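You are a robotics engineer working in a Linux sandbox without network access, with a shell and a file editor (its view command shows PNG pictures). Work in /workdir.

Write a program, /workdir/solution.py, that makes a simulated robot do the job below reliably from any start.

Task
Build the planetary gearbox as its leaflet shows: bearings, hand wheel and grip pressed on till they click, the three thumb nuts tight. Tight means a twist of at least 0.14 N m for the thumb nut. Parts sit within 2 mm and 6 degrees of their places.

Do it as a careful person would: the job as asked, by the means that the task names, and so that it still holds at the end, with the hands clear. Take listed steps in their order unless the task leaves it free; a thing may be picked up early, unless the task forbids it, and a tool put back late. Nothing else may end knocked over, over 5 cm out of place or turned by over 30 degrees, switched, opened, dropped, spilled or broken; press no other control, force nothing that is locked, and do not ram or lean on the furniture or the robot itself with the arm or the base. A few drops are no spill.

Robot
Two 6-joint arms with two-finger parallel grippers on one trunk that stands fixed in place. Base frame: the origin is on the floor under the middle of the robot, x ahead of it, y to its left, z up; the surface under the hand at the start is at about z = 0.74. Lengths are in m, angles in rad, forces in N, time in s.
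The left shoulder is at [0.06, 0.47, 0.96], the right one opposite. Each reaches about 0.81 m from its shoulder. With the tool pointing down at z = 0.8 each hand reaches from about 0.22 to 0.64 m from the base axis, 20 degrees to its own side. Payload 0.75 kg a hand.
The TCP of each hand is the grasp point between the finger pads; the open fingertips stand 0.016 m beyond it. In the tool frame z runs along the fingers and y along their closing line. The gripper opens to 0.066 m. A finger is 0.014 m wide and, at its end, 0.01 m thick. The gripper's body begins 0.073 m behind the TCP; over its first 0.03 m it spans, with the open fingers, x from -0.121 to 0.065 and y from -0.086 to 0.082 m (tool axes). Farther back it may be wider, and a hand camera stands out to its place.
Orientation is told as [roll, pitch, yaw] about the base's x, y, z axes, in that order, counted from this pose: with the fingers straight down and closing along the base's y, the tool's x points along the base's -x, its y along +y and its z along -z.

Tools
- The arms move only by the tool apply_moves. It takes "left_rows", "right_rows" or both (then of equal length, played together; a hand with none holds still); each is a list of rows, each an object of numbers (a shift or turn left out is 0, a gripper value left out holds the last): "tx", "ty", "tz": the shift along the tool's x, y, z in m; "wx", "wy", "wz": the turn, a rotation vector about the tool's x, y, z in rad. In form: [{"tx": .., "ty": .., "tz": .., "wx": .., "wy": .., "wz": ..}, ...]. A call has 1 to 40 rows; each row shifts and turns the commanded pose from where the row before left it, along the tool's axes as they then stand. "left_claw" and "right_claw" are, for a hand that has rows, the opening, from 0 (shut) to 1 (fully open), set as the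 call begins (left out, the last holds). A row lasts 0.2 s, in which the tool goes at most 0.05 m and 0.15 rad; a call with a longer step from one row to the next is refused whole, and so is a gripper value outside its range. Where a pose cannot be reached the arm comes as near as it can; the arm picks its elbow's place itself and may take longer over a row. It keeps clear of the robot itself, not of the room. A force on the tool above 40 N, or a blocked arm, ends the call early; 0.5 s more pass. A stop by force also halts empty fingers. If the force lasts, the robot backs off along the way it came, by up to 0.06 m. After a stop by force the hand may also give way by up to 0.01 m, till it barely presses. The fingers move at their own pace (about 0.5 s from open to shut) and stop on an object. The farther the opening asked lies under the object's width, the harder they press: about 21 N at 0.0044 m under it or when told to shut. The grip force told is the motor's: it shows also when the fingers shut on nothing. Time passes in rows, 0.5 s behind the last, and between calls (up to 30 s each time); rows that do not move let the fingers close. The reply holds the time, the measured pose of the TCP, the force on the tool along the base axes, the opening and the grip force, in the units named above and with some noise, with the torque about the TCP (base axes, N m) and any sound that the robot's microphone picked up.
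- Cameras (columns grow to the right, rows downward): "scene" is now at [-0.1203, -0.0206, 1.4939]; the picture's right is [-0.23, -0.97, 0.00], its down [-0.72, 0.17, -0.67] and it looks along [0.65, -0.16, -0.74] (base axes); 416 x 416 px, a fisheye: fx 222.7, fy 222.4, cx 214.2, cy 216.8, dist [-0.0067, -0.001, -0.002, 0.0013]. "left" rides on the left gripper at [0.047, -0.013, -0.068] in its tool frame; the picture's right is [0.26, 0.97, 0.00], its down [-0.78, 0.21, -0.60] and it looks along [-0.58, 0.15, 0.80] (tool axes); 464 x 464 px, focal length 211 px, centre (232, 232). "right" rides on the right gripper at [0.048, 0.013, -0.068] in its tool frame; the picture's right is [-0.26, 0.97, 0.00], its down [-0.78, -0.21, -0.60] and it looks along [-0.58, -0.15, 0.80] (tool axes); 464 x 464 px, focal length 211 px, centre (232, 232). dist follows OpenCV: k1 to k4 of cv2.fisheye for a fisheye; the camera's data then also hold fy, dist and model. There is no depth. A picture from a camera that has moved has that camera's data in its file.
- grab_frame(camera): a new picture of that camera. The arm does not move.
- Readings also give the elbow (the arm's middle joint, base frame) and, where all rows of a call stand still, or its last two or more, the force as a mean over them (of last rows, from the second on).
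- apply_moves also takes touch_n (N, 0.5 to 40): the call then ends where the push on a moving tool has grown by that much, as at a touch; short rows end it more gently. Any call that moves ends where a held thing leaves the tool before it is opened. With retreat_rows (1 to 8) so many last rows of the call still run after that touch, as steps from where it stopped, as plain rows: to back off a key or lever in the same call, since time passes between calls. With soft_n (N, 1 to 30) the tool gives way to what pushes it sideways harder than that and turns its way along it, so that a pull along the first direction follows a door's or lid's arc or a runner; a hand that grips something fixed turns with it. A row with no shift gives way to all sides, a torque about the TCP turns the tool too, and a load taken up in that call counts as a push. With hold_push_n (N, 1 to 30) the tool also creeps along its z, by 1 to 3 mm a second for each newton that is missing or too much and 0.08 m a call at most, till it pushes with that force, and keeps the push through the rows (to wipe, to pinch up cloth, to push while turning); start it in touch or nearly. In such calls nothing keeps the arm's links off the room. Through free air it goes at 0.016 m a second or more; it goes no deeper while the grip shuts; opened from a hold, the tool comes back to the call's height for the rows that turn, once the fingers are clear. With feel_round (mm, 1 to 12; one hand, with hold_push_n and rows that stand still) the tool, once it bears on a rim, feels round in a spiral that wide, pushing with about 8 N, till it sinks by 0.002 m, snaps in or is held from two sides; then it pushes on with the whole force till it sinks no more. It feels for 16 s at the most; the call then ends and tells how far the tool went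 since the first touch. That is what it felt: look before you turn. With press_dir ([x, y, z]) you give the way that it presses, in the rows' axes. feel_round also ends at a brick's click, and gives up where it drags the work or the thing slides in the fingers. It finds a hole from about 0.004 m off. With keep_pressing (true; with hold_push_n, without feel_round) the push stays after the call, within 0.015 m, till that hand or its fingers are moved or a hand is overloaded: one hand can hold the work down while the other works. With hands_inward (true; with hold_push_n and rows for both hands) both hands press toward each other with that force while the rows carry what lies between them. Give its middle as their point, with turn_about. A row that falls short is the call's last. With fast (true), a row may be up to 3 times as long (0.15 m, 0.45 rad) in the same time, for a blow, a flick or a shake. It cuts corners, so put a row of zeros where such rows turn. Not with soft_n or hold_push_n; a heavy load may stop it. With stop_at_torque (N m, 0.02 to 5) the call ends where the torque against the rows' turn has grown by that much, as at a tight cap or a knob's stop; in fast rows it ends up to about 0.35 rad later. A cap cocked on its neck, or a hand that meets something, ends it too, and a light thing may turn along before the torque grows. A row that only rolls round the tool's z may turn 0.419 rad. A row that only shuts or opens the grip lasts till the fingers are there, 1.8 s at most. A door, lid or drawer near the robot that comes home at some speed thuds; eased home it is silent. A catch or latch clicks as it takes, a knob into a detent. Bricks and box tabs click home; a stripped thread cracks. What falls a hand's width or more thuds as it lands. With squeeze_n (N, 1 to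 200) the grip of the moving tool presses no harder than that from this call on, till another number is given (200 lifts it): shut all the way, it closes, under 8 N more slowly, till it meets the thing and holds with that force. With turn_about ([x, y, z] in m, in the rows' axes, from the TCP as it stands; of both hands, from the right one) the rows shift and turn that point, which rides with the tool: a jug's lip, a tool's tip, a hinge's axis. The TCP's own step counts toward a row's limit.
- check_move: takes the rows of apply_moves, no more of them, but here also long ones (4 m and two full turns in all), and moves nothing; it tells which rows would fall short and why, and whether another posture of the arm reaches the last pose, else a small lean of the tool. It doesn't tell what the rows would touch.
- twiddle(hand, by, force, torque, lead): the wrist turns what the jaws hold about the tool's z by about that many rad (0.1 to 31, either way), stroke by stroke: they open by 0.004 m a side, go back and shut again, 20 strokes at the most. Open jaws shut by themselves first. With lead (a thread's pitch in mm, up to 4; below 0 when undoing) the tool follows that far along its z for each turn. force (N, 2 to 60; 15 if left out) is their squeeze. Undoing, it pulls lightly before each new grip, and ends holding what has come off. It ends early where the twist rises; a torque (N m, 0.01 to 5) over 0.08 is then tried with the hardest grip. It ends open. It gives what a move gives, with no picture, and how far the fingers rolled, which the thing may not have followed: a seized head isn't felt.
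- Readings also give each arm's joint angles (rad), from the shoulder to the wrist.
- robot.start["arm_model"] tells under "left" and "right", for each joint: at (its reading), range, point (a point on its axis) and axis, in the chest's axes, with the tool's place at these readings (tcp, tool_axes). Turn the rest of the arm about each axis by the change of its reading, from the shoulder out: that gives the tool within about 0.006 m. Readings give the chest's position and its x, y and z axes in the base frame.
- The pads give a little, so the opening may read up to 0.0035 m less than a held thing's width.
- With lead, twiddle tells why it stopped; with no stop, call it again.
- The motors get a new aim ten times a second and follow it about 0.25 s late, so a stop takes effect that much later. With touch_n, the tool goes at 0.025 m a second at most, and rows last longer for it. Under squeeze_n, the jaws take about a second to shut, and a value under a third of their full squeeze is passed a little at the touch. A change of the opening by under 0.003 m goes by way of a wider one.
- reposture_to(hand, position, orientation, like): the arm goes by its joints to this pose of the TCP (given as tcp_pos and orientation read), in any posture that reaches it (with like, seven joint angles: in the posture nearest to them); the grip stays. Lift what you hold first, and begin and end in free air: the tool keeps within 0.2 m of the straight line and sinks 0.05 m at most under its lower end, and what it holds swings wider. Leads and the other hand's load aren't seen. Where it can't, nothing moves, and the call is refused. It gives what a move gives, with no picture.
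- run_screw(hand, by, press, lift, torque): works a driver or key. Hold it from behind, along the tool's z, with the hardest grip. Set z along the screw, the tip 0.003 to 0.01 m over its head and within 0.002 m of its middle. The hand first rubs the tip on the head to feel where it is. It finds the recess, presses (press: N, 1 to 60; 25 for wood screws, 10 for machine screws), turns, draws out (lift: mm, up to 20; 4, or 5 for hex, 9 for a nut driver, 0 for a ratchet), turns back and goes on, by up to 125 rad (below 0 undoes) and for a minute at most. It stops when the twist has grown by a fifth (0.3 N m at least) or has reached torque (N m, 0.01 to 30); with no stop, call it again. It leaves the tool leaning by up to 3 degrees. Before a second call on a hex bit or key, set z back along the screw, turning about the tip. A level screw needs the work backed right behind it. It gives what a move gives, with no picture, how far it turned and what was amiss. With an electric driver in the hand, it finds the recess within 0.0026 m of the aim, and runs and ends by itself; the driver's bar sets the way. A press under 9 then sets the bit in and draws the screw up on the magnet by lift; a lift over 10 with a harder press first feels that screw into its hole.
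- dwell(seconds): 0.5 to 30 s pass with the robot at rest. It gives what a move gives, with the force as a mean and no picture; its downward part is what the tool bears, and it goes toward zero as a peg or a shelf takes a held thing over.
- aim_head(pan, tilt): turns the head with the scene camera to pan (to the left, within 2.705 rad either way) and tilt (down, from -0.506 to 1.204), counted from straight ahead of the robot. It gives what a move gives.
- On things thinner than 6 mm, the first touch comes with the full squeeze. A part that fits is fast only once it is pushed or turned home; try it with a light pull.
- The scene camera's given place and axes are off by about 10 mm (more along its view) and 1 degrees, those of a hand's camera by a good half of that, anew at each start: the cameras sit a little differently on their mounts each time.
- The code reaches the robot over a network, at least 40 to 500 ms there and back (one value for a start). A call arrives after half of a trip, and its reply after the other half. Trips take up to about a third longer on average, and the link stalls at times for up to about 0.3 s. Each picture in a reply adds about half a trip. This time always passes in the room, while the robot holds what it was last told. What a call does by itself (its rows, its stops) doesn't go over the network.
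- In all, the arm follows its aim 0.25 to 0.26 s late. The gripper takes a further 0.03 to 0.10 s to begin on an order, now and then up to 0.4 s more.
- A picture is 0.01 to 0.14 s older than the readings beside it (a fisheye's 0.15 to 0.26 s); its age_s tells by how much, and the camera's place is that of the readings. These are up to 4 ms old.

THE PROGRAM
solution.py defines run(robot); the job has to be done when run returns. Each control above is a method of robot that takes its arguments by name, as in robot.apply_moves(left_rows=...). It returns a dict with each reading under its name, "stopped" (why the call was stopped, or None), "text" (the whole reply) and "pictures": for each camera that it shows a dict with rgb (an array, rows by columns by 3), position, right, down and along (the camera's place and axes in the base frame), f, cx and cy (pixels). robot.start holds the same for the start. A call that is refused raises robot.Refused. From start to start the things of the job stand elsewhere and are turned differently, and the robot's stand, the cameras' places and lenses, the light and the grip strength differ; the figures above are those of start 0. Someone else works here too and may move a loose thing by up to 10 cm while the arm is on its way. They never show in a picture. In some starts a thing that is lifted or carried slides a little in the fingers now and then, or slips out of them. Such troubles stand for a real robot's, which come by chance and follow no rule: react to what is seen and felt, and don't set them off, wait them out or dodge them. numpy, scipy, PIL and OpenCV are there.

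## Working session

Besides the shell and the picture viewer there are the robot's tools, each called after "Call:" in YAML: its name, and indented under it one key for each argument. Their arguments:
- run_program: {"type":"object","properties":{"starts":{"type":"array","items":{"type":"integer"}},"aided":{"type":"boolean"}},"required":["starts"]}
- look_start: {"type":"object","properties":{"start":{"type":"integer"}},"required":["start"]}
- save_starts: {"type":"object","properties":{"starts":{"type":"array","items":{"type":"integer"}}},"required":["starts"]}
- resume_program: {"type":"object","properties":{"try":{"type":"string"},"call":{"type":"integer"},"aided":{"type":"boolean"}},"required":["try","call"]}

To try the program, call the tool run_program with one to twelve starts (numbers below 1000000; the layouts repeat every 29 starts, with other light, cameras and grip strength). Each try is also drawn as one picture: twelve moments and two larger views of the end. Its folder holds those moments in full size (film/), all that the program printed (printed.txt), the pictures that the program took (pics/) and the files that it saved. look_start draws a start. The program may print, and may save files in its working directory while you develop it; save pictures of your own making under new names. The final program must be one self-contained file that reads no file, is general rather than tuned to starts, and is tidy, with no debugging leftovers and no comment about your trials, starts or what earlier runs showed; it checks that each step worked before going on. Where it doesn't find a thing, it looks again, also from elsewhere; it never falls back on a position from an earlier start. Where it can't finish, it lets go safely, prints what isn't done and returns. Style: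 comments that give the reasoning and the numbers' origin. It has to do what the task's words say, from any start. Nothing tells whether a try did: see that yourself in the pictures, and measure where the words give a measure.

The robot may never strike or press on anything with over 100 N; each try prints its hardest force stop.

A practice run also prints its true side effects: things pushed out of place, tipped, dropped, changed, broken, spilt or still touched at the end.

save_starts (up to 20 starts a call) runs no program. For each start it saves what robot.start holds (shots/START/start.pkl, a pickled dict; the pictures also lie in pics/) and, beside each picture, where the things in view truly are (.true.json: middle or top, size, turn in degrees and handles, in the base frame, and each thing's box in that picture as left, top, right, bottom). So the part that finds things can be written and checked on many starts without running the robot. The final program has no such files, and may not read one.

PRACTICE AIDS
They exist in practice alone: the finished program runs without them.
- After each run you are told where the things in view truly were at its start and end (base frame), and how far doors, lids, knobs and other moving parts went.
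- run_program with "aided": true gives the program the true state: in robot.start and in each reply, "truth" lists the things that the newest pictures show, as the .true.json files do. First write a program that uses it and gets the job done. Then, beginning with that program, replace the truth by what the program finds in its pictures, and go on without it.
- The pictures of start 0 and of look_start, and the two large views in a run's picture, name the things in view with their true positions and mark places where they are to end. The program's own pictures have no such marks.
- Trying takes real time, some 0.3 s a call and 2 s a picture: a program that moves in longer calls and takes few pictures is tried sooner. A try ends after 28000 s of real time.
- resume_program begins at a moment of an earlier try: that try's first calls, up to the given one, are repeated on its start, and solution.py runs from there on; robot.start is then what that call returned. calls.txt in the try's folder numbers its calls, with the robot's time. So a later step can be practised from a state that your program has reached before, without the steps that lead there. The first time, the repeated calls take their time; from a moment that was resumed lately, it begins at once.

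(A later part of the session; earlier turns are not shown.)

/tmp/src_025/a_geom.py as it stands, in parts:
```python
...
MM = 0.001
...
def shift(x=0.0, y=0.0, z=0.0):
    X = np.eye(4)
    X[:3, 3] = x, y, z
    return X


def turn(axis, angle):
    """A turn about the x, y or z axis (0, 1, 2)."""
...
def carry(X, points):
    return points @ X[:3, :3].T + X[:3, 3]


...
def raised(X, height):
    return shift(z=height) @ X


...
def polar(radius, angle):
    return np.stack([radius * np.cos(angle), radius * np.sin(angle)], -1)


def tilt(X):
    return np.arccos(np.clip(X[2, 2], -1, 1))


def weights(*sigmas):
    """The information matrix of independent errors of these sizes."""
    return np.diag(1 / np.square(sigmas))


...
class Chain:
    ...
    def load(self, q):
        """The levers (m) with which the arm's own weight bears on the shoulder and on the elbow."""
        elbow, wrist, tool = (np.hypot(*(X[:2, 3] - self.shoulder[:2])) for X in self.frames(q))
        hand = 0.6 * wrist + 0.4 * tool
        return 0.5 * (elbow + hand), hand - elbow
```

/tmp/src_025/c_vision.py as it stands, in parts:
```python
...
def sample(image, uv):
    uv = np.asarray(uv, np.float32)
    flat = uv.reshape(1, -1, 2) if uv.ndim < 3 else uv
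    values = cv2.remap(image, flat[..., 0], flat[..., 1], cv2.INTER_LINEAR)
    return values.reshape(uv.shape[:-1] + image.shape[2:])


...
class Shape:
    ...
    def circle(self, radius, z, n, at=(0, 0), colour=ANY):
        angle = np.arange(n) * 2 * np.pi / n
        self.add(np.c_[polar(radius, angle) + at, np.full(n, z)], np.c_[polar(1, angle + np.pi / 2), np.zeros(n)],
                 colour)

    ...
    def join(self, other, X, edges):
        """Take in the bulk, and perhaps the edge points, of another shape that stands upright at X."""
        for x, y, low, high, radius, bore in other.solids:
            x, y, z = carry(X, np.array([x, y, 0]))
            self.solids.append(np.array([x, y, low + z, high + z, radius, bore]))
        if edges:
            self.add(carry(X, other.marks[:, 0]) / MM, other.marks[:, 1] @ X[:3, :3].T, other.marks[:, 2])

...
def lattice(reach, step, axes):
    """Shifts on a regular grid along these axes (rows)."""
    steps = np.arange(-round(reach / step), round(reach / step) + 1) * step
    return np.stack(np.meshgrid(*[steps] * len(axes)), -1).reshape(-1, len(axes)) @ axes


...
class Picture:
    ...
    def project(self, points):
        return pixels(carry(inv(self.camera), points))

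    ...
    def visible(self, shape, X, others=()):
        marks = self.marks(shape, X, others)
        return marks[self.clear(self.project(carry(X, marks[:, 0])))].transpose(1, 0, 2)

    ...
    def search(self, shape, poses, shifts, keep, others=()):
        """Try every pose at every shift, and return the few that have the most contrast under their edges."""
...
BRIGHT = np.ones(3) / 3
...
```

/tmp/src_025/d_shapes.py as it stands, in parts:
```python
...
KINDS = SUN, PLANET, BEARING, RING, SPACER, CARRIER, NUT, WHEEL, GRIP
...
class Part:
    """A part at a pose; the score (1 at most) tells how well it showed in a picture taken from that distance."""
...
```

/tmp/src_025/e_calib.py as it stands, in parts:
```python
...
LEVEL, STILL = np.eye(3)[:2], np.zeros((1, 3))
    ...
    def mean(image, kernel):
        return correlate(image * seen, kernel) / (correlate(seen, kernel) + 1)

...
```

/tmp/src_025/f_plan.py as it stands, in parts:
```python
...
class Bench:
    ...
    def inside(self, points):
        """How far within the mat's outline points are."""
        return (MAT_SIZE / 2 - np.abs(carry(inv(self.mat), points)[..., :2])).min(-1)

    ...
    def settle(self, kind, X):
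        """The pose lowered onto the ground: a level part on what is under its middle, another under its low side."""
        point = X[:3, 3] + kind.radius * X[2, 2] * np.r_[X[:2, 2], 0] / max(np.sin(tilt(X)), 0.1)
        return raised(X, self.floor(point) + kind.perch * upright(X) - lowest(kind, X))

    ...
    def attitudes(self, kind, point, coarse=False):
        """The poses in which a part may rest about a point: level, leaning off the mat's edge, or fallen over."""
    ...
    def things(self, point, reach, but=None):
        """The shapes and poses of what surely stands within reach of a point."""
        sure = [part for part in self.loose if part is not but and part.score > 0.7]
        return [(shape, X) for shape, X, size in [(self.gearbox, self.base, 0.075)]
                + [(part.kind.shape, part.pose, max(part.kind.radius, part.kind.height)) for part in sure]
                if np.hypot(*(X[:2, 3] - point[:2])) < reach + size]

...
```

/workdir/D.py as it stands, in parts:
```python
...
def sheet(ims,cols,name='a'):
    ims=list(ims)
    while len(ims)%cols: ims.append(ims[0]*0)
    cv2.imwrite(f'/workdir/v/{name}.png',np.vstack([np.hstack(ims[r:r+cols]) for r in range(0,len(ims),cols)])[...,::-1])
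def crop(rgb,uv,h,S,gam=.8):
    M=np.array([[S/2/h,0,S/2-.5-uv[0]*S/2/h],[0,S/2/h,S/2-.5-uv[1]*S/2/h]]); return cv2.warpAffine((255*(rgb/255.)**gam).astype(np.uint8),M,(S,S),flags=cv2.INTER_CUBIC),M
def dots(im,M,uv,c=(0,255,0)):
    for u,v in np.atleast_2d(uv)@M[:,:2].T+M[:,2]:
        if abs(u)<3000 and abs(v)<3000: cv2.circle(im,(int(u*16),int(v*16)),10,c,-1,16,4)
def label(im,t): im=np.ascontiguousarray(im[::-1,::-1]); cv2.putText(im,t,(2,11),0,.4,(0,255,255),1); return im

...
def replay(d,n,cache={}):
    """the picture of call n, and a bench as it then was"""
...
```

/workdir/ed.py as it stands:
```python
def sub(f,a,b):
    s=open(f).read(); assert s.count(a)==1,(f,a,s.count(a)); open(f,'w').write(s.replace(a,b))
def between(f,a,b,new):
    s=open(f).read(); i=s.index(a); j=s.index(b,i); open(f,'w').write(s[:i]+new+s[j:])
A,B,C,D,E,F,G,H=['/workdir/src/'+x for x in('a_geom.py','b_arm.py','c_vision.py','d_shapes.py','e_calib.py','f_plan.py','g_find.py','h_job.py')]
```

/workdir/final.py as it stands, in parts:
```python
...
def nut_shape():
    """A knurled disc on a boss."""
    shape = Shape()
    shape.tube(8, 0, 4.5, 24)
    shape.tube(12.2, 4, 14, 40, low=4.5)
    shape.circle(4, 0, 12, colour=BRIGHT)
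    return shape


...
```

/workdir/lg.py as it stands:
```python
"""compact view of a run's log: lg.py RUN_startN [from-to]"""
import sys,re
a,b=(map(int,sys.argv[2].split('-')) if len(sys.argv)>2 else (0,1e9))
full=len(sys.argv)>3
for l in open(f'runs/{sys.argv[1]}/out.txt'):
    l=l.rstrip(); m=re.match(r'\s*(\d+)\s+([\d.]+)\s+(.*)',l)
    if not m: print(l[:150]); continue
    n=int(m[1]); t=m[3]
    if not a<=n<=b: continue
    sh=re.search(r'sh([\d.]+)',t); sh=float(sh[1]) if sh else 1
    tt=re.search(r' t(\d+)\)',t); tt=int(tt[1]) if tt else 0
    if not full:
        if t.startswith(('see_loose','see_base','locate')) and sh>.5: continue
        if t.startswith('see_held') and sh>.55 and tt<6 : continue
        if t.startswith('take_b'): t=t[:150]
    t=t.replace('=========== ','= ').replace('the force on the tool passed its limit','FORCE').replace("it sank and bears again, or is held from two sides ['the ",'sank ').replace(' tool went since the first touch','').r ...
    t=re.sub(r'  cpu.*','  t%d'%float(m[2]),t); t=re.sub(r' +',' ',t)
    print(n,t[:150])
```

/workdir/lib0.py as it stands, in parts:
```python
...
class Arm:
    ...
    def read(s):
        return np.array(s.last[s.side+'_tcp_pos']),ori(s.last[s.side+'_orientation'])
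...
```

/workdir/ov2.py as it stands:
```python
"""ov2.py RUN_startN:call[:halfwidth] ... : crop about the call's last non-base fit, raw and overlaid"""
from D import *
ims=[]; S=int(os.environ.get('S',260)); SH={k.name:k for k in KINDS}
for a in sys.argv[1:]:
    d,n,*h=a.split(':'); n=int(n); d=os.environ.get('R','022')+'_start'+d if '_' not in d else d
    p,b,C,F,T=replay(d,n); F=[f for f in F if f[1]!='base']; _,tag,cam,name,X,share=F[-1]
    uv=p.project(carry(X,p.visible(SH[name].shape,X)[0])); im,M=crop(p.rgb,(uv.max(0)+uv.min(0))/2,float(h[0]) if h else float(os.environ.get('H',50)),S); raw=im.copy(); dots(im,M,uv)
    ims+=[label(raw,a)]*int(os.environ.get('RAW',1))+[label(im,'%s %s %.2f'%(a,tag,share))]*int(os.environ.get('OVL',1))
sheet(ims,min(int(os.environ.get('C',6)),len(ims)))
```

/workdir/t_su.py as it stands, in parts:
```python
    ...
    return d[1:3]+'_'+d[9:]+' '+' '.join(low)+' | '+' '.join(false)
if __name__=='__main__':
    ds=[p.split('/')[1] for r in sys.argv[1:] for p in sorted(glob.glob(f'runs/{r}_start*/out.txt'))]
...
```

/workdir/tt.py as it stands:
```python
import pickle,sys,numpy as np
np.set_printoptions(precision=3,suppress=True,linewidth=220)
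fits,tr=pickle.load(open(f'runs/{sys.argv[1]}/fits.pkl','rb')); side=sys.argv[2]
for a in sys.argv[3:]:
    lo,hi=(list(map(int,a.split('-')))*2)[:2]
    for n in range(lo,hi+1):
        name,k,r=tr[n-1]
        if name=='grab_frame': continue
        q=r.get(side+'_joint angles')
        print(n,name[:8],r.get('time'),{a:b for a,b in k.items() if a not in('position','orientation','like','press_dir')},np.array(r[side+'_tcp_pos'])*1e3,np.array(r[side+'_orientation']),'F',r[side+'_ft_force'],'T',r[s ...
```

```bash
cd /workdir; python3 lg.py 025_start22 500-800 | cut -c1-150 | head -90
```

```text
506 sight [ 0.1 -0.1 3.3] t2.0 y-1 sh1.00
514 ! ['heard: snap']
517 tamp 10 N felt 0.4
521 sight [-0.2 -0.1 -0.7] t0.3 y-1 sh1.00
521 build = ball bearing t883
528 plan right lean0.40 z26.2 cpu3.5
547 line_up [-0.2 -0.1 49.4] lean0.38 q2 0.80
548 passes False gate41 [ 1.2 1.9 41.5] F+4.8
553 line_up [-0.5 -1. 51.2] lean0.38 q2 0.81
554 passes False gate41 [ 0. -1. 39.6] F+5.3
562 line_up [ 0.1 -0.3 48.8] lean0.38 q2 0.81
563 passes False gate41 [ 2. 2.3 41.1] F+3.7
568 line_up [-0. -0.3 51.4] lean0.38 q2 0.80
569 passes False gate41 [ 0.1 -0.6 40.2] F+5.3
578 line_up [ 0.1 -0.1 50. ] lean0.42 q2 0.88
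579 passes False gate41 [ 1.6 2.4 41.2] F+5.6
the ball bearing would not go on
581 recover
583 set_down
597 plan left lean0.00 z17.6
613 line_up [-0. 1. 51.2] lean0.00 q2 1.17
614 passes False gate41 [ 0.7 -0. 39.2] F+5.6
619 line_up [-0.1 0.6 49.5] lean0.00 q2 1.16
621 passes True gate41 [-0.1 0.1 36.4] F-0.9
628 sight [0.3 0.1 4.5] t1.4 y-1 sh1.00
638 ! ['heard: snap']
641 tamp 10 N felt -1.7
645 sight [ 0.1 -0. -0.3] t0.4 y-0 sh1.00
645 build = ring gear t1082
649 plan left lean0.00 z18.5
667 line_up [-0.1 0.1 23.2] lean0.01 q2 1.33
668 passes False gate14 [-0. 0.3 11.1] F+4.2
674 line_up [ 0.1 0.9 20.9] lean0.01 q2 1.35
676 passes False gate14 [-0.4 1.6 11.1] F+2.7
681 line_up [-0.4 1. 24. ] lean0.01 q2 1.32
683 passes False gate14 [ 0.8 1.5 10. ] F+3.8
690 line_up [-0.1 0.2 23.5] lean0.01 q2 1.34
692 passes True gate14 [ 1.2 0.4 10.2] F+3.5
693 passes False gate10 [ 1.8 -0.4 5.8] F+4.1
700 line_up [-0.4 -0.1 22.9] lean0.01 q2 1.30
701 passes False gate14 [ 0.4 -0. 11.4] F+3.9
the ring gear would not go on
703 recover
705 set_down
716 plan left lean0.00 z18.6
736 line_up [ 0.1 0.2 22.3] lean0.05 q2 1.39
738 passes True gate14 [-0.2 0.8 9.4] F+0.0
740 passes True gate10 [-0.1 0.5 3.9] F+1.2
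747 sight [ 0.5 0.4 -0.6] t0.4 y-0 sh0.98
747 build = spacer t1231
751 locate [670.1 141.9 734.6] t1 sh0.50 sc0.89
751 plan left lean0.70 z11.7
763 set_down
774 plan left lean0.00 z18.6
786 see_held [ 3.4 0.2 16. ] t0.9 f35.7 sh0.55 w12.8
795 line_up [-0.5 -0.2 40.9] lean0.01 q2 1.01
797 see_held [ 3.4 0.1 16. ] t0.4 f55.8 sh0.55
797 passes True gate34 [ 0.5 -0.1 29.1] F+0.2
the ball bearing is no longer where it was
the ball bearing is no longer where it was
the ball bearing is no longer where it was
the ball bearing is no longer where it was
Stopped: no ball bearing was found. Not fitted: ball bearing, thumb nut, thumb nut, thumb nut, spacer, hand wheel, grip
```

```bash
cd /workdir; grep -n "take_bearings" runs/025_start22/out.txt | cut -c1-250; awk '/build ====/{k=$0; if(/bearing/)print} k~/bearing/ && /locate|search|plan|set_down/' runs/025_start22/out.txt | cut -c1-120 | head -32; ls runs/025_start22/ runs/025_start22/film
```

```text
1:  69  100.5  take_bearings > base [433.4 106. ] 0, 28 loose: sun :76,38,37 plan:86,86,81 ball:96,94,88,84,71,65,57 ring:92 spac:95,94,81,79,43 carr:93 thum:87,84,72 hand:95 grip:72,64,55,55 cpu28.5
 279  477.4  build =========== ball bearing  cpu 51 rss 194 wall 549
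 286  489.6   locate > [ 458.8 -132.   753.7] t0 sh1.00 sc0.92  
 286  489.6   plan > right lean0.00 z23.4 
 296  506.3   set_down 
 310  531.2   locate > [364.6  -8.  750.1] t0 sh1.00 sc0.98  
 310  531.2   plan > left lean0.00 z18.3 
 361  614.1  build =========== ball bearing  cpu 59 rss 194 wall 689
 368  625.6   locate > [ 458.9 -188.6  753.3] t0 sh1.00 sc0.94  
 368  625.6   plan > right lean0.00 z23.2 cpu5.8
 378  645.4   set_down 
 392  670.0   locate > [346.7 -39.7 750.2] t0 sh1.00 sc0.98  
 392  670.0   plan > left lean0.05 z18.8 
 471  805.8   locate > [458.5 -20.4 756.8] t0 sh1.00 sc0.96  
 471  805.8   plan > left lean0.30 z26.7 
 521  883.6  build =========== ball bearing  cpu 77 rss 194 wall 1002
 528  896.0   locate > [458.7 -74.7 754.9] t0 sh1.00 sc0.93  
 528  896.0   plan > right lean0.40 z26.2 cpu3.5
 583  987.6    set_down 
 597 1011.4   locate > [378.1  16.8 748.3] t0 sh1.00 sc0.96  
 597 1011.4   plan > left lean0.00 z17.6 
1056 1754.5  build =========== ball bearing  cpu 130 rss 194 wall 1880
1063 1766.3   locate > [298.8 266.5 751. ] t90 sh0.00 sc0.65  
1067 1771.5   locate > [286.4 390.4 751. ] t90 sh0.00 sc0.57  
1071 1779.3   locate > [ 290.8 -149.7  751. ] t90 sh0.00 sc0.56  
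1071 1779.3   locate > [ 289.3 -133.9  750.9] t90 sh0.06 sc0.54  
1082 1797.0   locate > [ 460.1 -461.2  751. ] t90 sh0.07 sc0.71  
1089 1806.1   locate > [285.8 450.3 751. ] t90 sh0.00 sc0.40  
1089 1806.1   search 
1150 1884.0   locate > [ 355.  -446.8  754.6] t90 sh0.46 sc0.79  
1150 1884.0   plan > right lean0.85 z13.3 cpu5.2
1161 1908.4   locate > [ 361.7 -457.2  751.1] t90 sh0.44 sc0.43  
1168 1918.8   locate > [295.3 150.3 751. ] t90 sh0.00 sc0.67  
runs/025_start22/:
calls.txt
ctx.pkl
film
film.png
fits.pkl
out.txt
pics
printed.txt
solution.py
start.pkl

runs/025_start22/film:
00_0s.png
01_48s.png
02_132s.png
03_260s.png
04_413s.png
05_640s.png
06_876s.png
07_1078s.png
08_1331s.png
09_1819s.png
10_2239s.png
11_2653s.png
```

View /workdir/runs/025_start22/film.png

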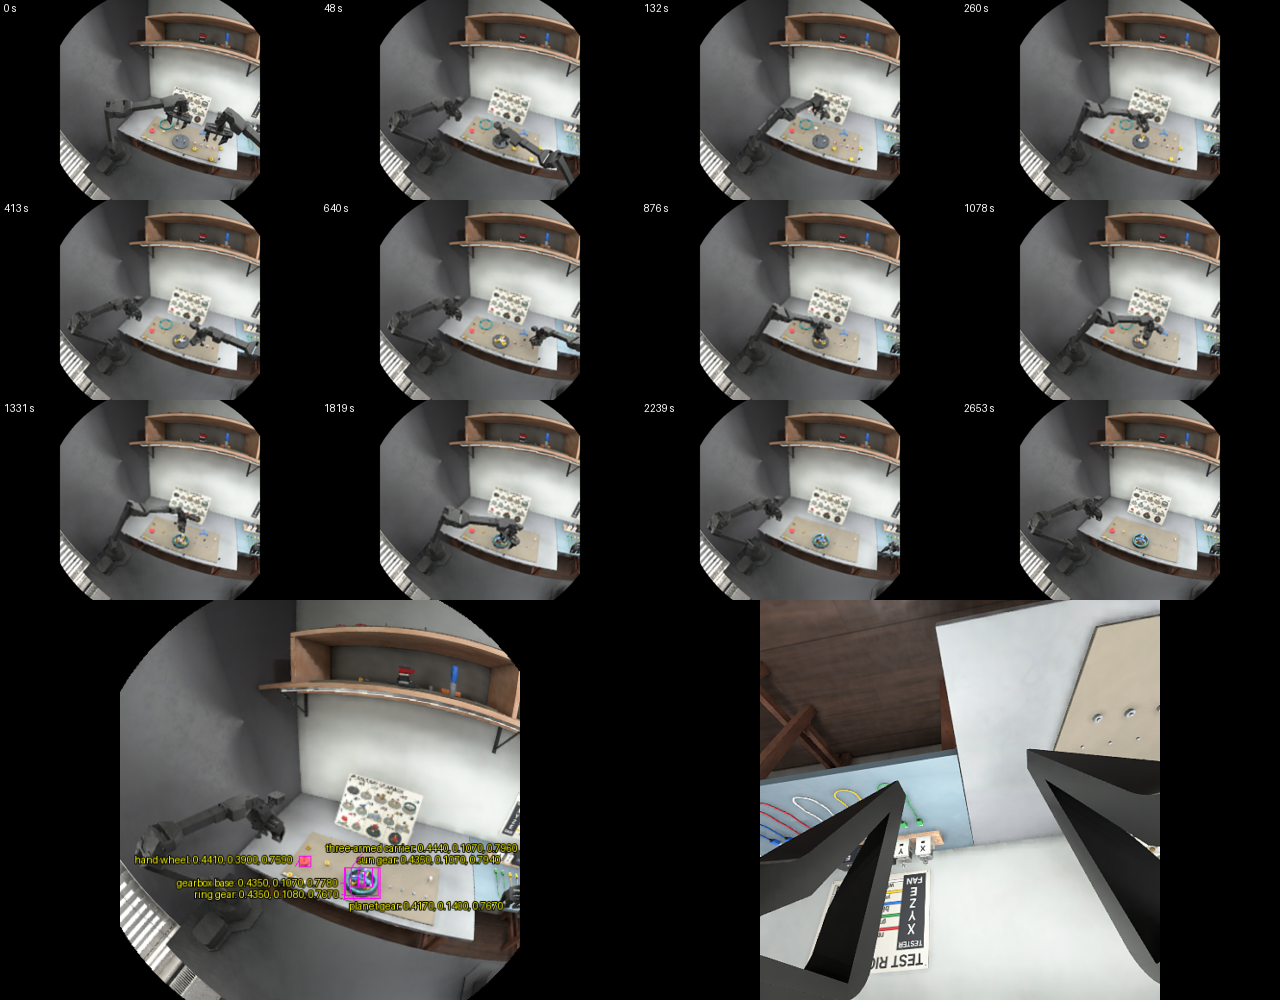

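```bash
cd /workdir; awk '$1>=392 && $1<=521' runs/025_start22/out.txt | cut -c1-130;  R=025 H=45 S=200 C=8 python3 ov2.py 22:431 22:448 2>&1 | tail -1
```

```text
 392  670.0   locate > [346.7 -39.7 750.2] t0 sh1.00 sc0.98  
 392  670.0   plan > left lean0.05 z18.8 
 396  676.0   see_loose > [345.2 -37.9 748. ] t0 sh1.00 
 398  679.4   see_loose > [345.1 -38.6 748.1] t0 sh1.00 
 402  684.3   see_held > [ 3.5  0.1 17.8] t0.9 f36.4 sh0.98 w20.5  
 406  690.4   see_held > [ 3.6  0.1 17.7] t0.8 f94.7 sh0.96  
 409  696.2   see_held > [ 3.7  0.1 17.6] t1.2 f69.1 sh0.96  
 409  696.2   line_up > [-0.9  0.2 49.8] lean0.03 q2 1.46 
 410  698.5   passes > False gate41 [-0.3 -0.5 39.6] F+7.2 
 413  700.9   see_held > [ 4.3  0.1 17.3] t7.8 f79.3 sh1.00  
 415  704.4   see_held > [ 4.4  0.1 17.2] t1.0 f71.4 sh0.98  
 418  710.5   see_held > [ 4.5  0.1 17.2] t1.3 f70.1 sh0.98  
 418  710.5   line_up > [-0.6 -0.5 50.2] lean0.17 q2 1.61 
 419  713.1   passes > False gate41 [-0.4 -0.1 39.1] F+8.4 
 422  715.5   see_held > [ 5.   0.1 16.6] t6.1 f81.3 sh1.00  
 424  718.8   see_held > [ 5.1  0.1 16.5] t0.6 f71.9 sh0.98  
 424  718.8   line_up > [ 0.1  0.7 52.1] lean0.28 q2 1.73 
 426  738.3   !  ['the left tool went since the first touch: [-0.0013, -0.0013, -0.0053]']
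 427  738.3   see_held > [ 5.1  0.1 16.5] t0.9 f55.9 sh0.24  
 427  738.3   passes > True gate41 [ 2.  -1.4 36.2] F+8.5 
 434  747.8   sight > [0. 0. 0.] t0.0 y-1 sh0.00  
 438  753.0   sight > [ 0.   0.5 17.2] t0.3 y-1 sh0.12  
 442  760.0   sight > [0. 0. 0.] t0.0 y-0 sh0.00  
 455  783.5   tamp > 10 N felt 0.4 
 459  787.8   sight > [ 0.7  0.8 32.6] t4.1 y-0 sh0.27  
 463  793.2   sight > [-0.2 -0.1 21. ] t0.3 y-1 sh0.17  
 467  799.7   sight > [0. 0. 0.] t0.0 y-0 sh0.00  
 471  805.8   locate > [458.5 -20.4 756.8] t0 sh1.00 sc0.96  
 471  805.8   plan > left lean0.30 z26.7 
 475  813.8   see_loose > [456.9 -19.9 754.6] t0 sh1.00 
 477  817.0   see_loose > [456.3 -19.7 754.4] t0 sh1.00 
 481  822.1   see_held > [ 3.4  0.  15.3] t1.0 f43.0 sh1.00 w21.0  
 485  827.7   see_held > [ 3.3  0.  15.3] t0.1 f93.8 sh1.00  
 489  836.6   see_held > [ 3.3  0.  15.4] t0.4 f69.1 sh1.00  
 489  836.6   line_up > [-0.6  0.4 49.1] lean0.29 q2 1.76 
 490  838.9   passes > False gate41 [-0.3  0.2 39.9] F+7.4 
 493  841.3   see_held > [ 3.3  0.  15.4] t0.7 f79.6 sh1.00  
 497  850.2   see_held > [ 3.4  0.  15.3] t1.2 f67.6 sh1.00  
 497  850.2   line_up > [-0.1  0.3 47.9] lean0.29 q2 1.76 
 499  852.5   see_held > [ 3.5  0.  15.3] t1.8 f55.3 sh1.00  
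 499  852.5   passes > True gate41 [-0.9  0.5 35.6] F+0.2 
 506  861.9   sight > [ 0.1 -0.1  3.3] t2.0 y-1 sh1.00  
 514  875.5   !  ['heard: snap']
 517  879.5   tamp > 10 N felt 0.4 
 521  883.6   sight > [-0.2 -0.1 -0.7] t0.3 y-1 sh1.00  
 521  883.6  build =========== ball bearing  cpu 77 rss 194 wall 1002
KeyError: 431
```

```bash
cd /workdir; R=025 H=70 S=260 C=6 OVL=0 python3 ov2.py 22:424 22:427 22:434 22:438 22:442 22:459 22:463 22:467 22:499 22:506 22:521 22:645 2>&1 | tail -1; python3 tt.py 025_start22 left 425-431 | cut -c1-200
```

```text
425 apply_mo 721.3 {} [424.2 145.1 829.6] [-0.114 -0.272 -0.515] F [0.6, 2.3, 13.3] T [0.22, 0.37, -0.03] w 0.0208 [0.703 0.476 1.733 0.103 0.648 0.099] 
426 apply_mo 738.3 {'hold_push_n': 8, 'feel_round': 3} [424.1 143.9 824.4] [-0.117 -0.288 -0.532] F [-17.8, 6.1, 14.2] T [0.06, 0.11, -0.05] w 0.0206 [0.703 0.482 1.747 0.117 0.613 0.066] 
428 apply_mo 740.7 {} [432.9 139.7 805.8] [-0.117 -0.326 -0.515] F [-11.4, -1.5, 20.7] T [0.21, 0.22, 0.02] w 0.0204 [0.703 0.531 1.747 0.11  0.525 0.082] 
429 apply_mo 742.3 {'left_claw': 0.543939393939394} [434.  147.5 793.4] [-0.108 -0.307 -0.506] F [-0.2, -5.3, 16.4] T [-0.12, 0.4, -0.1] w 0.0362 [0.691 0.553 1.752 0.103 0.518 0.087] 
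430 apply_mo 743.8 {} [436.9 155.4 820. ] [-0.103 -0.288 -0.498] F [-1.7, -0.3, -9.3] T [-0.1, -0.24, 0.0] w 0.0355 [0.674 0.497 1.737 0.091 0.609 0.094] 
431 apply_mo 745.4 {} [432.7 159.1 861.2] [-0.107 -0.328 -0.577] F [13.2, -11.2, -4.4] T [0.19, 0.2, -0.06] w 0.0355 [ 0.663  0.391  1.765  0.127  0.656 -0.021] 
```

View /workdir/v/a.png

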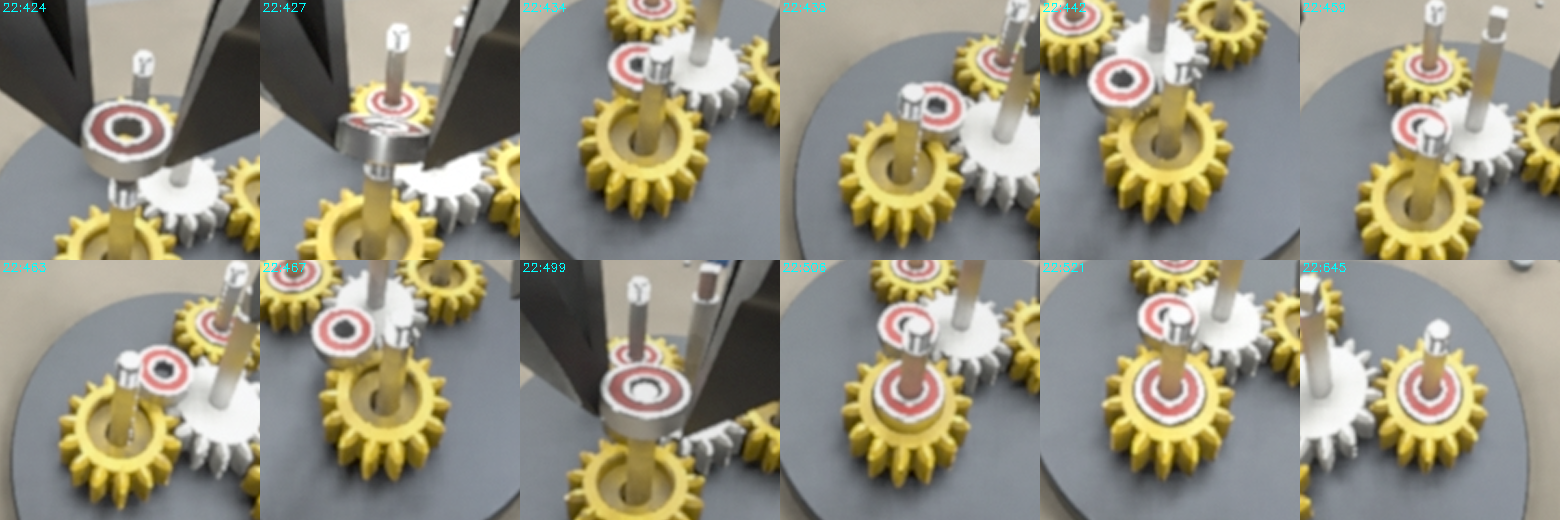

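```bash
cd /workdir; cat > t_fr.py <<'E'
"""outcomes by attempt, and with feel_round; share ratios at the hover"""
import sys,re,glob,collections
C=collections.defaultdict(lambda:[0,0]); fr=[]; poor=[]
for r in sys.argv[1:]:
    for f in sorted(glob.glob(f'runs/{r}_start*/out.txt')):
        kind=None; att=-1; feel=False; best=1; sh=1; L=open(f).read().split('\n'); prev=0
        for i,l in enumerate(L):
            m=re.search(r'build =+ (.*?)  cpu',l)
            if m: kind=m[1]
            m=re.search(r'see_held > .* t(\S+) f(\S+) sh(\S+)( w)?',l)
            if m:
                sh=float(m[3]); t=float(m[1])
                if m[4]: att=-1; best=sh
                if sh<.7*best: poor.append((f[5:-8],l.split()[0],kind,round(best,2),sh,m[2],'PASS'+L[i+1].split('>')[1][:13] if 'passes' in L[i+1] else ''))
                else: best=max(best,sh)
            if 'line_up >' in l: att+=1; feel=False; C[kind,att][1]+=1; C[kind,att][0]+=1
            if 'since the first touch' in l: feel=True
            if 'passes >' in l:
                if feel: fr.append((kind,f[5:-8].replace('_start',':')+':'+l.split()[0],'True' in l,sh,t)); feel=False
                if 'False' in l: C[kind,att][0]-=1
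for k in sorted({k for k,a in C}): print('%-13s'%k,' '.join('%d/%d'%tuple(C[k,a]) for a in range(5) if (k,a) in C))
for k in sorted({x[0] for x in fr}): print(k,' '.join('%s%s/%.2f/t%.0f'%(x[1][1:],'+' if x[2] else '-',x[3],x[4]) for x in fr if x[0]==k))
print(collections.Counter((p[2],p[6]) for p in poor))
for p in poor:
    if not p[6] or p[2] not in('planet gear',): print(*p)
E
python3 t_fr.py 022 024 025 | cut -c1-600 | head -70
```

```text
ball bearing  101/135 11/33 18/21 1/2 0/1
carrier       20/32 5/12 6/7 0/1 1/1
grip          20/22 2/2
hand wheel    23/23
planet gear   91/104 10/12 1/2 0/1 1/1
ring gear     22/34 10/12 1/2 0/1 0/1
spacer        106/123 11/16 4/5 0/1 1/1
sun gear      31/35 2/4 1/2 0/1 0/1
thumb nut     86/86
ball bearing 22:12:357+/1.00/t9 22:15:397+/0.72/t0 22:42:327+/0.00/t2 24:48:373+/1.00/t11 25:21:461+/0.77/t4 25:22:427+/0.24/t1 25:26:373-/1.00/t16 25:27:299+/0.76/t5 25:27:364+/0.75/t2 25:62:408+/0.73/t3 25:62:492-/0.93/t23 25:63:332+/0.94/t5 25:73:381+/0.79/t6
carrier 22:42:603+/0.66/t2 24:43:849+/0.58/t1 25:62:802-/0.63/t1 25:62:813-/0.62/t0 25:62:825+/0.52/t0
spacer 25:21:696+/0.45/t1
sun gear 22:31:128-/0.91/t0
Counter({('planet gear', 'PASS True gate8 ['): 27, ('planet gear', 'PASS True gate14 '): 20, ('spacer', ''): 7, ('ball bearing', 'PASS True gate41 '): 2, ('planet gear', 'PASS False gate8 '): 1, ('spacer', 'PASS True gate34 '): 1})
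022_start15 581 spacer 0.5 0.3 32.2 
022_start17 533 spacer 0.48 0.25 28.0 
022_start17 639 spacer 0.69 0.46 39.7 
022_start40 709 spacer 0.6 0.41 68.1 
022_start42 327 ball bearing 1.0 0.0 52.5 PASS True gate41 
022_start45 418 spacer 0.8 0.49 69.8 
024_start43 727 spacer 0.69 0.47 82.1 
024_start43 729 spacer 0.69 0.48 72.2 
025_start21 696 spacer 0.75 0.45 31.1 PASS True gate34 
025_start22 427 ball bearing 1.0 0.24 55.9 PASS True gate41 
```

```bash
cd /workdir; cat > t_sl.py <<'E'
"""where things left the fingers"""
import sys,glob,pickle,numpy as np,re
for r in sys.argv[1:]:
    for f in sorted(glob.glob(f'runs/{r}_start*/fits.pkl')):
        fits,tr=pickle.load(open(f,'rb')); ctx=pickle.load(open(f.replace('fits','ctx'),'rb')) if glob.glob(f.replace('fits','ctx')) else {}
        for side in('left','right'):
            prev=None; claw=1; t0=0
            for n,(nm,k,r_) in enumerate(tr,1):
                if side+'_grip_width' not in r_: continue
                if side+'_claw' in k: claw=k[side+'_claw']; t0=r_['time']; n0=n
                w=r_[side+'_grip_width']
                if prev and claw==0 and side+'_claw' not in k and prev[0]>.005 and w<.6*prev[0]:
                    c=[ctx[m] for m in ctx if m<=n]; b=c[-1]['base'][:2,3] if c else 0; p=np.array(r_[side+'_tcp_pos'])
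                    print(f[5:-9],n,'(+%d)'%(n-n0),'w%.0f'%(prev[0]*1e3),'%.0fs'%(r_['time']-t0),'z%.0f>%.0f'%(prev[1][2]*1e3,p[2]*1e3),'from base %.0f>%.0f'%(np.linalg.norm(prev[1][:2]-b)*1e3,np.linalg.norm(p[:2]-b)*1e3),'left' in (r_['stopped'] or '').split(':')[-1])
                prev=w,np.array(r_[side+'_tcp_pos'])
E
python3 t_sl.py 022 024 025
```

```text
022_start15 896 (+3) w24 4s z806>902 from base 143>42 True
022_start3 780 (+1) w16 1s z820>820 from base 43>49 True
022_start3 1010 (+1) w24 3s z821>824 from base 41>33 True
022_start3 1031 (+1) w24 3s z822>824 from base 41>33 True
022_start3 846 (+1) w24 2s z821>817 from base 37>43 True
022_start37 929 (+1) w19 4s z821>822 from base 21>28 False
022_start37 1321 (+1) w24 2s z818>818 from base 39>54 True
022_start37 1025 (+1) w16 4s z817>816 from base 24>40 False
022_start37 1047 (+1) w22 2s z814>815 from base 48>69 True
022_start40 332 (+3) w20 3s z808>879 from base 153>154 True
022_start40 803 (+3) w15 5s z806>911 from base 186>104 True
022_start45 868 (+3) w23 4s z809>919 from base 192>131 True
024_start43 485 (+3) w12 5s z807>899 from base 371>155 True
024_start46 1024 (+3) w23 4s z802>931 from base 172>176 True
024_start46 1103 (+3) w23 4s z791>921 from base 172>175 True
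025_start23 1120 (+3) w53 3s z807>814 from base 133>131 True
025_start24 407 (+3) w16 3s z806>810 from base 269>269 True
025_start24 658 (+1) w14 2s z775>818 from base 224>224 False
025_start24 878 (+1) w23 2s z824>826 from base 45>54 True
025_start24 929 (+3) w24 4s z804>922 from base 306>300 True
025_start26 1096 (+1) w52 2s z763>806 from base 154>154 True
025_start62 900 (+1) w24 1s z766>805 from base 324>325 False
025_start62 1007 (+1) w23 1s z765>801 from base 291>292 False
```

```bash
cd /workdir; cat > t_nf.py <<'E'
from D import *
import sys
ims=[]
for n in (1191,1195,1198,1202,1219):
    p,b,C,F,T=replay('025_start62',n); F=[f for f in F if f[1]!='base']; X=F[-1][4]
    X=X@shift(z=.0185)@turn(0,np.pi); X=shift(*X[:3,3])@turn(0,np.pi)
    fit=max((p.fit(NUT.shape,Y,weights(.02,.02,.1,.003,.003,.003),(4,3,2,2)) for Y in p.search(NUT.shape,[X],lattice(.006,.001,np.eye(3)),3)),key=lambda f:f.support)
    up=p.fit(NUT.shape,F[-1][4],weights(.02,.02,.1,.003,.003,.003),(2,2))
    print(n,'head %.2f %.1f'%(fit.share,fit.support),fit.pose[:3,3].round(4),'up %.2f %.1f'%(up.share,up.support))
    uv=p.project(carry(fit.pose,p.visible(NUT.shape,fit.pose)[0])); im,M=crop(p.rgb,(uv.max(0)+uv.min(0))/2,.65*np.ptp(uv[:,0]),300); raw=im.copy(); dots(im,M,uv); ims+=[label(im,str(n))]
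    a=np.arange(72)*np.pi/36; print(' '.join('%.1f:%d'%(r,sample(p.smooth,p.project(carry(fit.pose,np.c_[polar(r*MM,a),0*a]))).mean()) for r in np.arange(3,9.1,.5)))
sheet(ims,5)
E
python3 t_nf.py
```

```text
1191 head 0.45 6.5 [0.34 0.44 0.76] up 0.83 28.3
3.0:72 3.5:69 4.0:68 4.5:68 5.0:70 5.5:72 6.0:75 6.5:78 7.0:81 7.5:84 8.0:87 8.5:89 9.0:92
1195 head 0.77 42.2 [0.35 0.44 0.76] up 0.78 32.0
3.0:19 3.5:23 4.0:34 4.5:65 5.0:112 5.5:148 6.0:161 6.5:161 7.0:155 7.5:143 8.0:134 8.5:136 9.0:143
1198 head 0.67 34.9 [0.35 0.44 0.76] up 0.69 23.8
3.0:21 3.5:24 4.0:32 4.5:54 5.0:99 5.5:140 6.0:153 6.5:154 7.0:151 7.5:136 8.0:116 8.5:113 9.0:119
1202 head 0.56 21.4 [0.35 0.43 0.79] up 0.53 11.4
3.0:26 3.5:30 4.0:38 4.5:52 5.0:83 5.5:117 6.0:127 6.5:126 7.0:126 7.5:119 8.0:105 8.5:103 9.0:101
1219 head 0.45 16.0 [0.4  0.05 0.82] up 0.75 36.7
3.0:233 3.5:212 4.0:179 4.5:146 5.0:124 5.5:121 6.0:132 6.5:149 7.0:164 7.5:179 8.0:194 8.5:208 9.0:219
```

View /workdir/v/a.png

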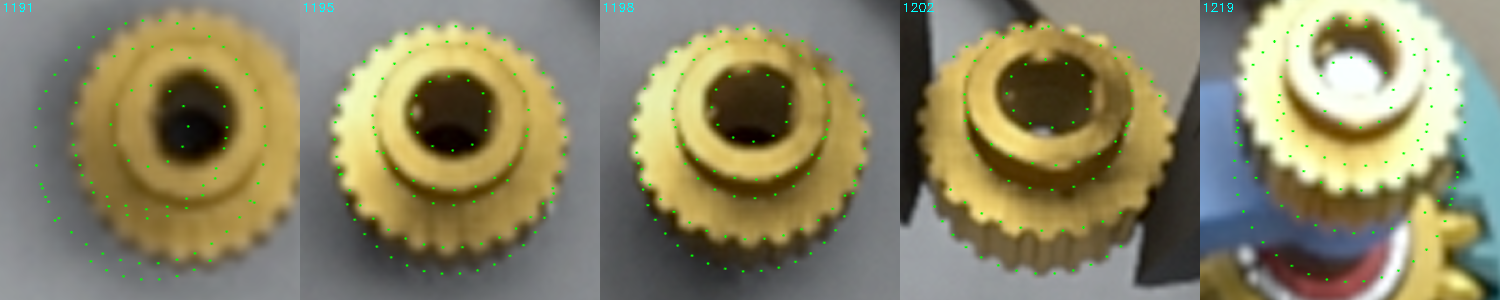

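```bash
cd /workdir; PYTHONPATH=. python3 - <<'E'
from ed import *
sub(D,"""    shape.circle(4, 0, 12, colour=BRIGHT)
""","""    shape.circle(4.9, 0, 24, colour=BRIGHT)
""")
sub(D,'''"""A knurled disc on a boss."""''','''"""A knurled disc on a boss, in which the bore begins wider."""''')
E
cat > t_nl.py <<'E'
"""locate on logged pictures, by group: t_nl.py kind runs..."""
from D import *
import sys
from multiprocessing import Pool
def one(a):
    d,n=a; cv2.setNumThreads(1); p,b,C,F,T=replay(d,n); f=[f for f in F if f[1]=='locate'][0]; kind={k.name:k for k in KINDS}[f[3]]
    part=min([q for q in b.loose if q.kind is kind]+[Part(kind,raised(f[4],.02))],key=lambda q:np.linalg.norm(q.middle-Part(kind,f[4]).middle))
    mid=Part(kind,f[4]).middle; others=b.things(mid,.06,part); poses=b.attitudes(kind,mid+[.001,-.001,0]); o=''
    for low, high in ((-1, 0.01), (0.01, 1), (1, 3), (3, 4)):
        group=[X for X in poses if low<tilt(X)<=high]; fits=[]
        for X in p.search(kind.shape,group,lattice(6*MM,MM,LEVEL),3,others) if group else ():
            sway=.08 if high==1 else .01
            fits.append((p.fit(kind.shape,b.settle(kind,X),weights(sway,sway,.1,3*MM,3*MM,2*MM+kind.perch),(4,3,2,2),others),X))
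        if fits: g,X=max(fits,key=lambda g:g[0].support); o+=' | %3.0f>%3.0f %.2f %4.1f'%(np.degrees(tilt(X)),np.degrees(tilt(g.pose)),g.share,g.support)
    return '%s:%d was t%.0f %.2f in%.0f'%(d[1:3]+'_'+d[9:],n,np.degrees(tilt(f[4])),f[5],b.inside(mid)*1e3)+o
if __name__=='__main__':
    jobs=[]
    for r in sys.argv[2:]:
        for f in sorted(glob.glob(f'runs/{r}_start*/fits.pkl')):
            jobs+=sorted({(f.split('/')[1],g[0][0]) for g in pickle.load(open(f,'rb'))[0] if g[1]=='locate' and g[3]==sys.argv[1] and g[5]>.6})
    with Pool(2) as P:
        for l in P.imap(one,jobs,3): print(l)
E
python3 t_nl.py 'thumb nut' 025
```

```text
25_20:717 was t15 0.93 in-9 |   0>  1 0.74 28.9 |  26> 14 0.88 33.7 |  90> 90 0.39  7.0 | 180>180 0.29 -4.1
25_20:828 was t0 0.84 in2 |   0>  0 0.82 34.7 |  15>  9 0.86 36.1 |  90> 91 0.58 15.6 | 180>180 0.32 -0.7
25_20:917 was t0 0.92 in45 |   0>  0 0.93 44.2 |  40> 18 0.93 41.8 |  90> 90 0.48 12.8 | 180>180 0.28 -4.9
25_21:885 was t1 0.85 in6 |   0>  1 0.83 32.9 |  15>  8 0.90 32.2 |  90> 90 0.46  6.5 | 180>180 0.27 -7.6
25_21:985 was t0 0.85 in-20 |   0>  0 0.85 32.1 |  40> 39 0.67 19.1 |  90> 90 0.59 16.4 | 180>180 0.51 15.6
25_21:1008 was t0 0.81 in152 |   0>  0 0.81 26.5 |  40> 42 0.69 20.1 |  90> 90 0.45  6.7 | 180>180 0.25 -9.1
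25_21:1101 was t90 0.77 in-17 |   0>  0 0.45  7.5 |  40> 42 0.56 14.5 |  90> 91 0.81 32.0 | 180>180 0.45 13.1
25_21:1123 was t90 0.95 in154 |   0>  0 0.42  4.2 |  40> 40 0.52  7.2 |  90> 90 0.95 26.7 | 180>180 0.41  3.9
25_21:1145 was t0 0.81 in79 |   0>  0 0.81 30.4 |  40> 18 0.90 30.8 |  90> 90 0.47  8.2 | 180>180 0.29 -8.4
25_23:680 was t32 0.67 in111 |   0>  1 0.84 36.3 |  40> 31 0.75 34.4 |  90> 90 0.41  4.4 | 180>180 0.28 -5.0
25_23:706 was t0 0.81 in150 |   0>  0 0.82 33.8 |  40> 16 0.83 31.7 |  90> 90 0.54 15.2 | 180>180 0.32 -1.7
25_23:802 was t49 0.83 in-10 |   0>  1 0.57 15.2 |  44> 50 0.83 33.1 |  90> 90 0.38  3.2 | 180>180 0.41  8.3
25_23:824 was t0 0.85 in75 |   0>  0 0.85 35.5 |  40> 16 1.00 41.2 |  90> 91 0.49 11.2 | 180>180 0.27 -4.4
25_23:970 was t0 0.86 in120 |   0>  0 0.88 40.8 |  40> 17 0.97 44.7 |  90> 90 0.51 13.7 | 180>180 0.26 -6.0
25_24:797 was t0 0.84 in15 |   0>  0 0.84 40.8 |  40> 18 0.98 42.1 |  90> 91 0.51 13.9 | 180>180 0.34  2.5
25_24:917 was t0 0.84 in50 |   0>  0 0.85 32.9 |  40> 19 0.84 27.4 |  90> 90 0.47 10.8 | 180>180 0.35 -0.6
25_24:951 was t0 0.91 in104 |   0>  0 0.88 44.0 |  40> 21 0.92 40.6 |  90> 90 0.54 17.3 | 180>179 0.29  0.2
25_24:1123 was t0 0.81 in50 |   0>  0 0.80 29.9 |  40> 21 0.82 27.9 |  90> 90 0.46  8.5 | 180>180 0.35 -3.8
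25_25:640 was t16 0.94 in44 |   0>  1 0.86 38.0 |  40> 17 0.95 41.1 |  90> 90 0.49 10.2 | 180>180 0.28 -5.5
25_25:748 was t0 0.83 in110 |   0>  0 0.83 32.2 |  40> 17 0.95 34.9 |  90> 90 0.48  9.7 | 180>180 0.31 -2.0
25_25:907 was t0 0.90 in-28 |   0>  0 0.90 39.5 |  40> 17 0.93 37.1 |  90> 90 0.44  7.7 | 180>180 0.30 -1.8
25_26:688 was t16 0.94 in27 |   0>  0 0.88 38.6 |  40> 39 0.53 16.2 |  90> 90 0.49 11.6 | 180>180 0.26 -5.0
25_26:803 was t91 0.78 in-12 |   0>  0 0.49  8.4 |  40> 43 0.59 17.8 |  90> 91 0.80 31.6 | 180>180 0.42 10.5
25_26:825 was t1 0.82 in27 |   0>  1 0.82 39.7 |  40> 16 0.97 42.8 |  90> 91 0.43  8.9 | 180>180 0.27 -4.1
25_26:924 was t90 0.91 in159 |   0>  0 0.44  8.2 |  40> 41 0.57 11.0 |  90> 90 0.89 28.9 | 180>180 0.41  7.1
25_26:949 was t0 0.81 in101 |   0>  0 0.81 32.3 |  40> 16 0.94 38.2 |  90> 90 0.66 18.7 | 180>180 0.30 -3.5
25_27:705 was t16 0.95 in10 |   0>  1 0.79 30.7 |  40> 17 0.95 37.2 |  90> 90 0.44  6.0 | 180>180 0.32 -3.2
25_27:817 was t16 0.95 in7 |   0>  0 0.80 33.1 |  40> 15 1.00 38.3 |  90> 90 0.49  9.6 | 180>180 0.37  2.5
25_27:912 was t0 0.91 in70 |   0>  0 0.89 37.5 |  40> 17 0.94 41.2 |  90> 90 0.47 11.8 | 180>180 0.27 -5.9
25_28:657 was t0 0.90 in101 |   0>  0 0.89 42.4 |  40> 16 0.92 38.1 |  90> 90 0.55 16.8 | 180>180 0.28 -4.8
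25_28:768 was t0 0.88 in45 |   0>  0 0.84 36.8 |  40> 16 0.98 40.1 |  90> 90 0.49 10.6 | 180>180 0.30 -3.2
25_28:782 was t1 0.80 in8 |   0>  1 0.79 34.3 |  40> 16 0.90 37.6 |  90> 90 0.45  9.0 | 180>180 0.23 -7.0
25_28:939 was t0 0.84 in63 |   0>  0 0.84 42.2 |  40> 17 0.92 41.3 |  90> 90 0.49 15.4 | 180>180 0.26 -6.6
25_62:890 was t16 0.98 in2 |   0>  1 0.81 34.2 |  40> 16 0.95 39.9 |  90> 90 0.40  5.6 | 180>180 0.35  1.4
25_62:908 was t0 0.82 in17 |   0>  0 0.81 38.9 |  40> 32 0.65 21.9 |  90> 90 0.49 13.2 | 180>180 0.37  1.3
25_62:997 was t18 1.00 in31 |   0>  1 0.82 40.9 |  40> 18 1.00 47.2 |  90> 90 0.41  8.9 | 180>180 0.26 -5.1
25_62:1015 was t17 1.00 in28 |   0>  1 0.78 38.2 |  40> 38 0.55 18.0 |  90> 90 0.45 11.3 | 180>180 0.28 -2.9
25_62:1191 was t0 0.83 in-28 |   0>  0 0.82 28.9 |  40> 32 0.65 21.3 |  90> 90 0.54 11.8 | 180>180 0.39  1.1
25_63:653 was t0 0.87 in108 |   0>  0 0.85 38.5 |  40> 37 0.57 22.5 |  90> 90 0.53 19.0 | 180>180 0.31 -0.2
25_63:746 was t1 0.81 in11 |   0>  0 0.83 42.0 |  40> 16 0.95 44.3 |  90> 90 0.52 18.3 | 180>179 0.54 24.8
25_63:845 was t0 0.85 in115 |   0>  0 0.84 42.6 |  40> 16 0.92 43.4 |  90> 90 0.47 11.2 | 180>180 0.37  2.9
25_73:749 was t34 0.82 in-8 |   0>  0 0.59 18.3 |  40> 34 0.82 29.3 |  90> 90 0.36  2.2 | 180>180 0.36  4.4
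25_73:770 was t0 0.88 in61 |   0>  0 0.88 43.1 |  40> 17 1.00 42.9 |  90> 90 0.51 13.8 | 180>180 0.30 -0.8
25_73:868 was t16 0.97 in-7 |   0>  1 0.81 30.9 |  36> 15 1.00 37.8 |  90> 90 0.36  2.8 | 180>180 0.23 -7.6
25_73:972 was t0 0.89 in94 |   0>  0 0.89 40.8 |  40> 17 0.97 41.5 |  90> 90 0.48 12.0 | 180>180 0.33  1.5
```

```bash
cd /workdir; cat > t_nf.py <<'E'
from D import *
p,b,C,F,T=replay('025_start62',1191); U=F[-1][4]; ims=[]
def show(X,t):
    uv=p.project(carry(X,p.visible(NUT.shape,X)[0])); im,M=crop(p.rgb,p.project(Part(NUT,U).middle),26,260); dots(im,M,uv); ims.append(label(im,t))
H=[X for X in b.attitudes(NUT,Part(NUT,U).middle) if tilt(X)>3]; print(H[0].round(4),U.round(4),p.camera[:3,3]); show(U,'up'); show(H[0],'start')
for Y in p.search(NUT.shape,H,lattice(.006,.001,LEVEL),3):
    f=p.fit(NUT.shape,Y,weights(.01,.01,.1,.003,.003,.002),(4,3,2,2)); print(Y[:3,3],f.pose[:3,3].round(4),f.share,f.support); show(f.pose,'%.2f'%f.share)
sheet(ims,5)
E
python3 t_nf.py
```

```text
[[-1.    0.    0.    0.35]
 [ 0.    1.    0.    0.44]
 [-0.    0.   -1.    0.75]
 [ 0.    0.    0.    1.  ]] [[ 1.    0.   -0.    0.35]
 [-0.    1.   -0.    0.44]
 [ 0.    0.    1.    0.74]
 [ 0.    0.    0.    1.  ]] [0.31 0.41 0.91]
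[0.34 0.44 0.75] [0.34 0.44 0.75] 0.3113207547169811 -3.501427070428507
[0.35 0.44 0.75] [0.35 0.44 0.75] 0.34285714285714286 -2.4904262330134177
[0.35 0.44 0.75] [0.35 0.44 0.75] 0.3333333333333333 -1.996878002784738
```

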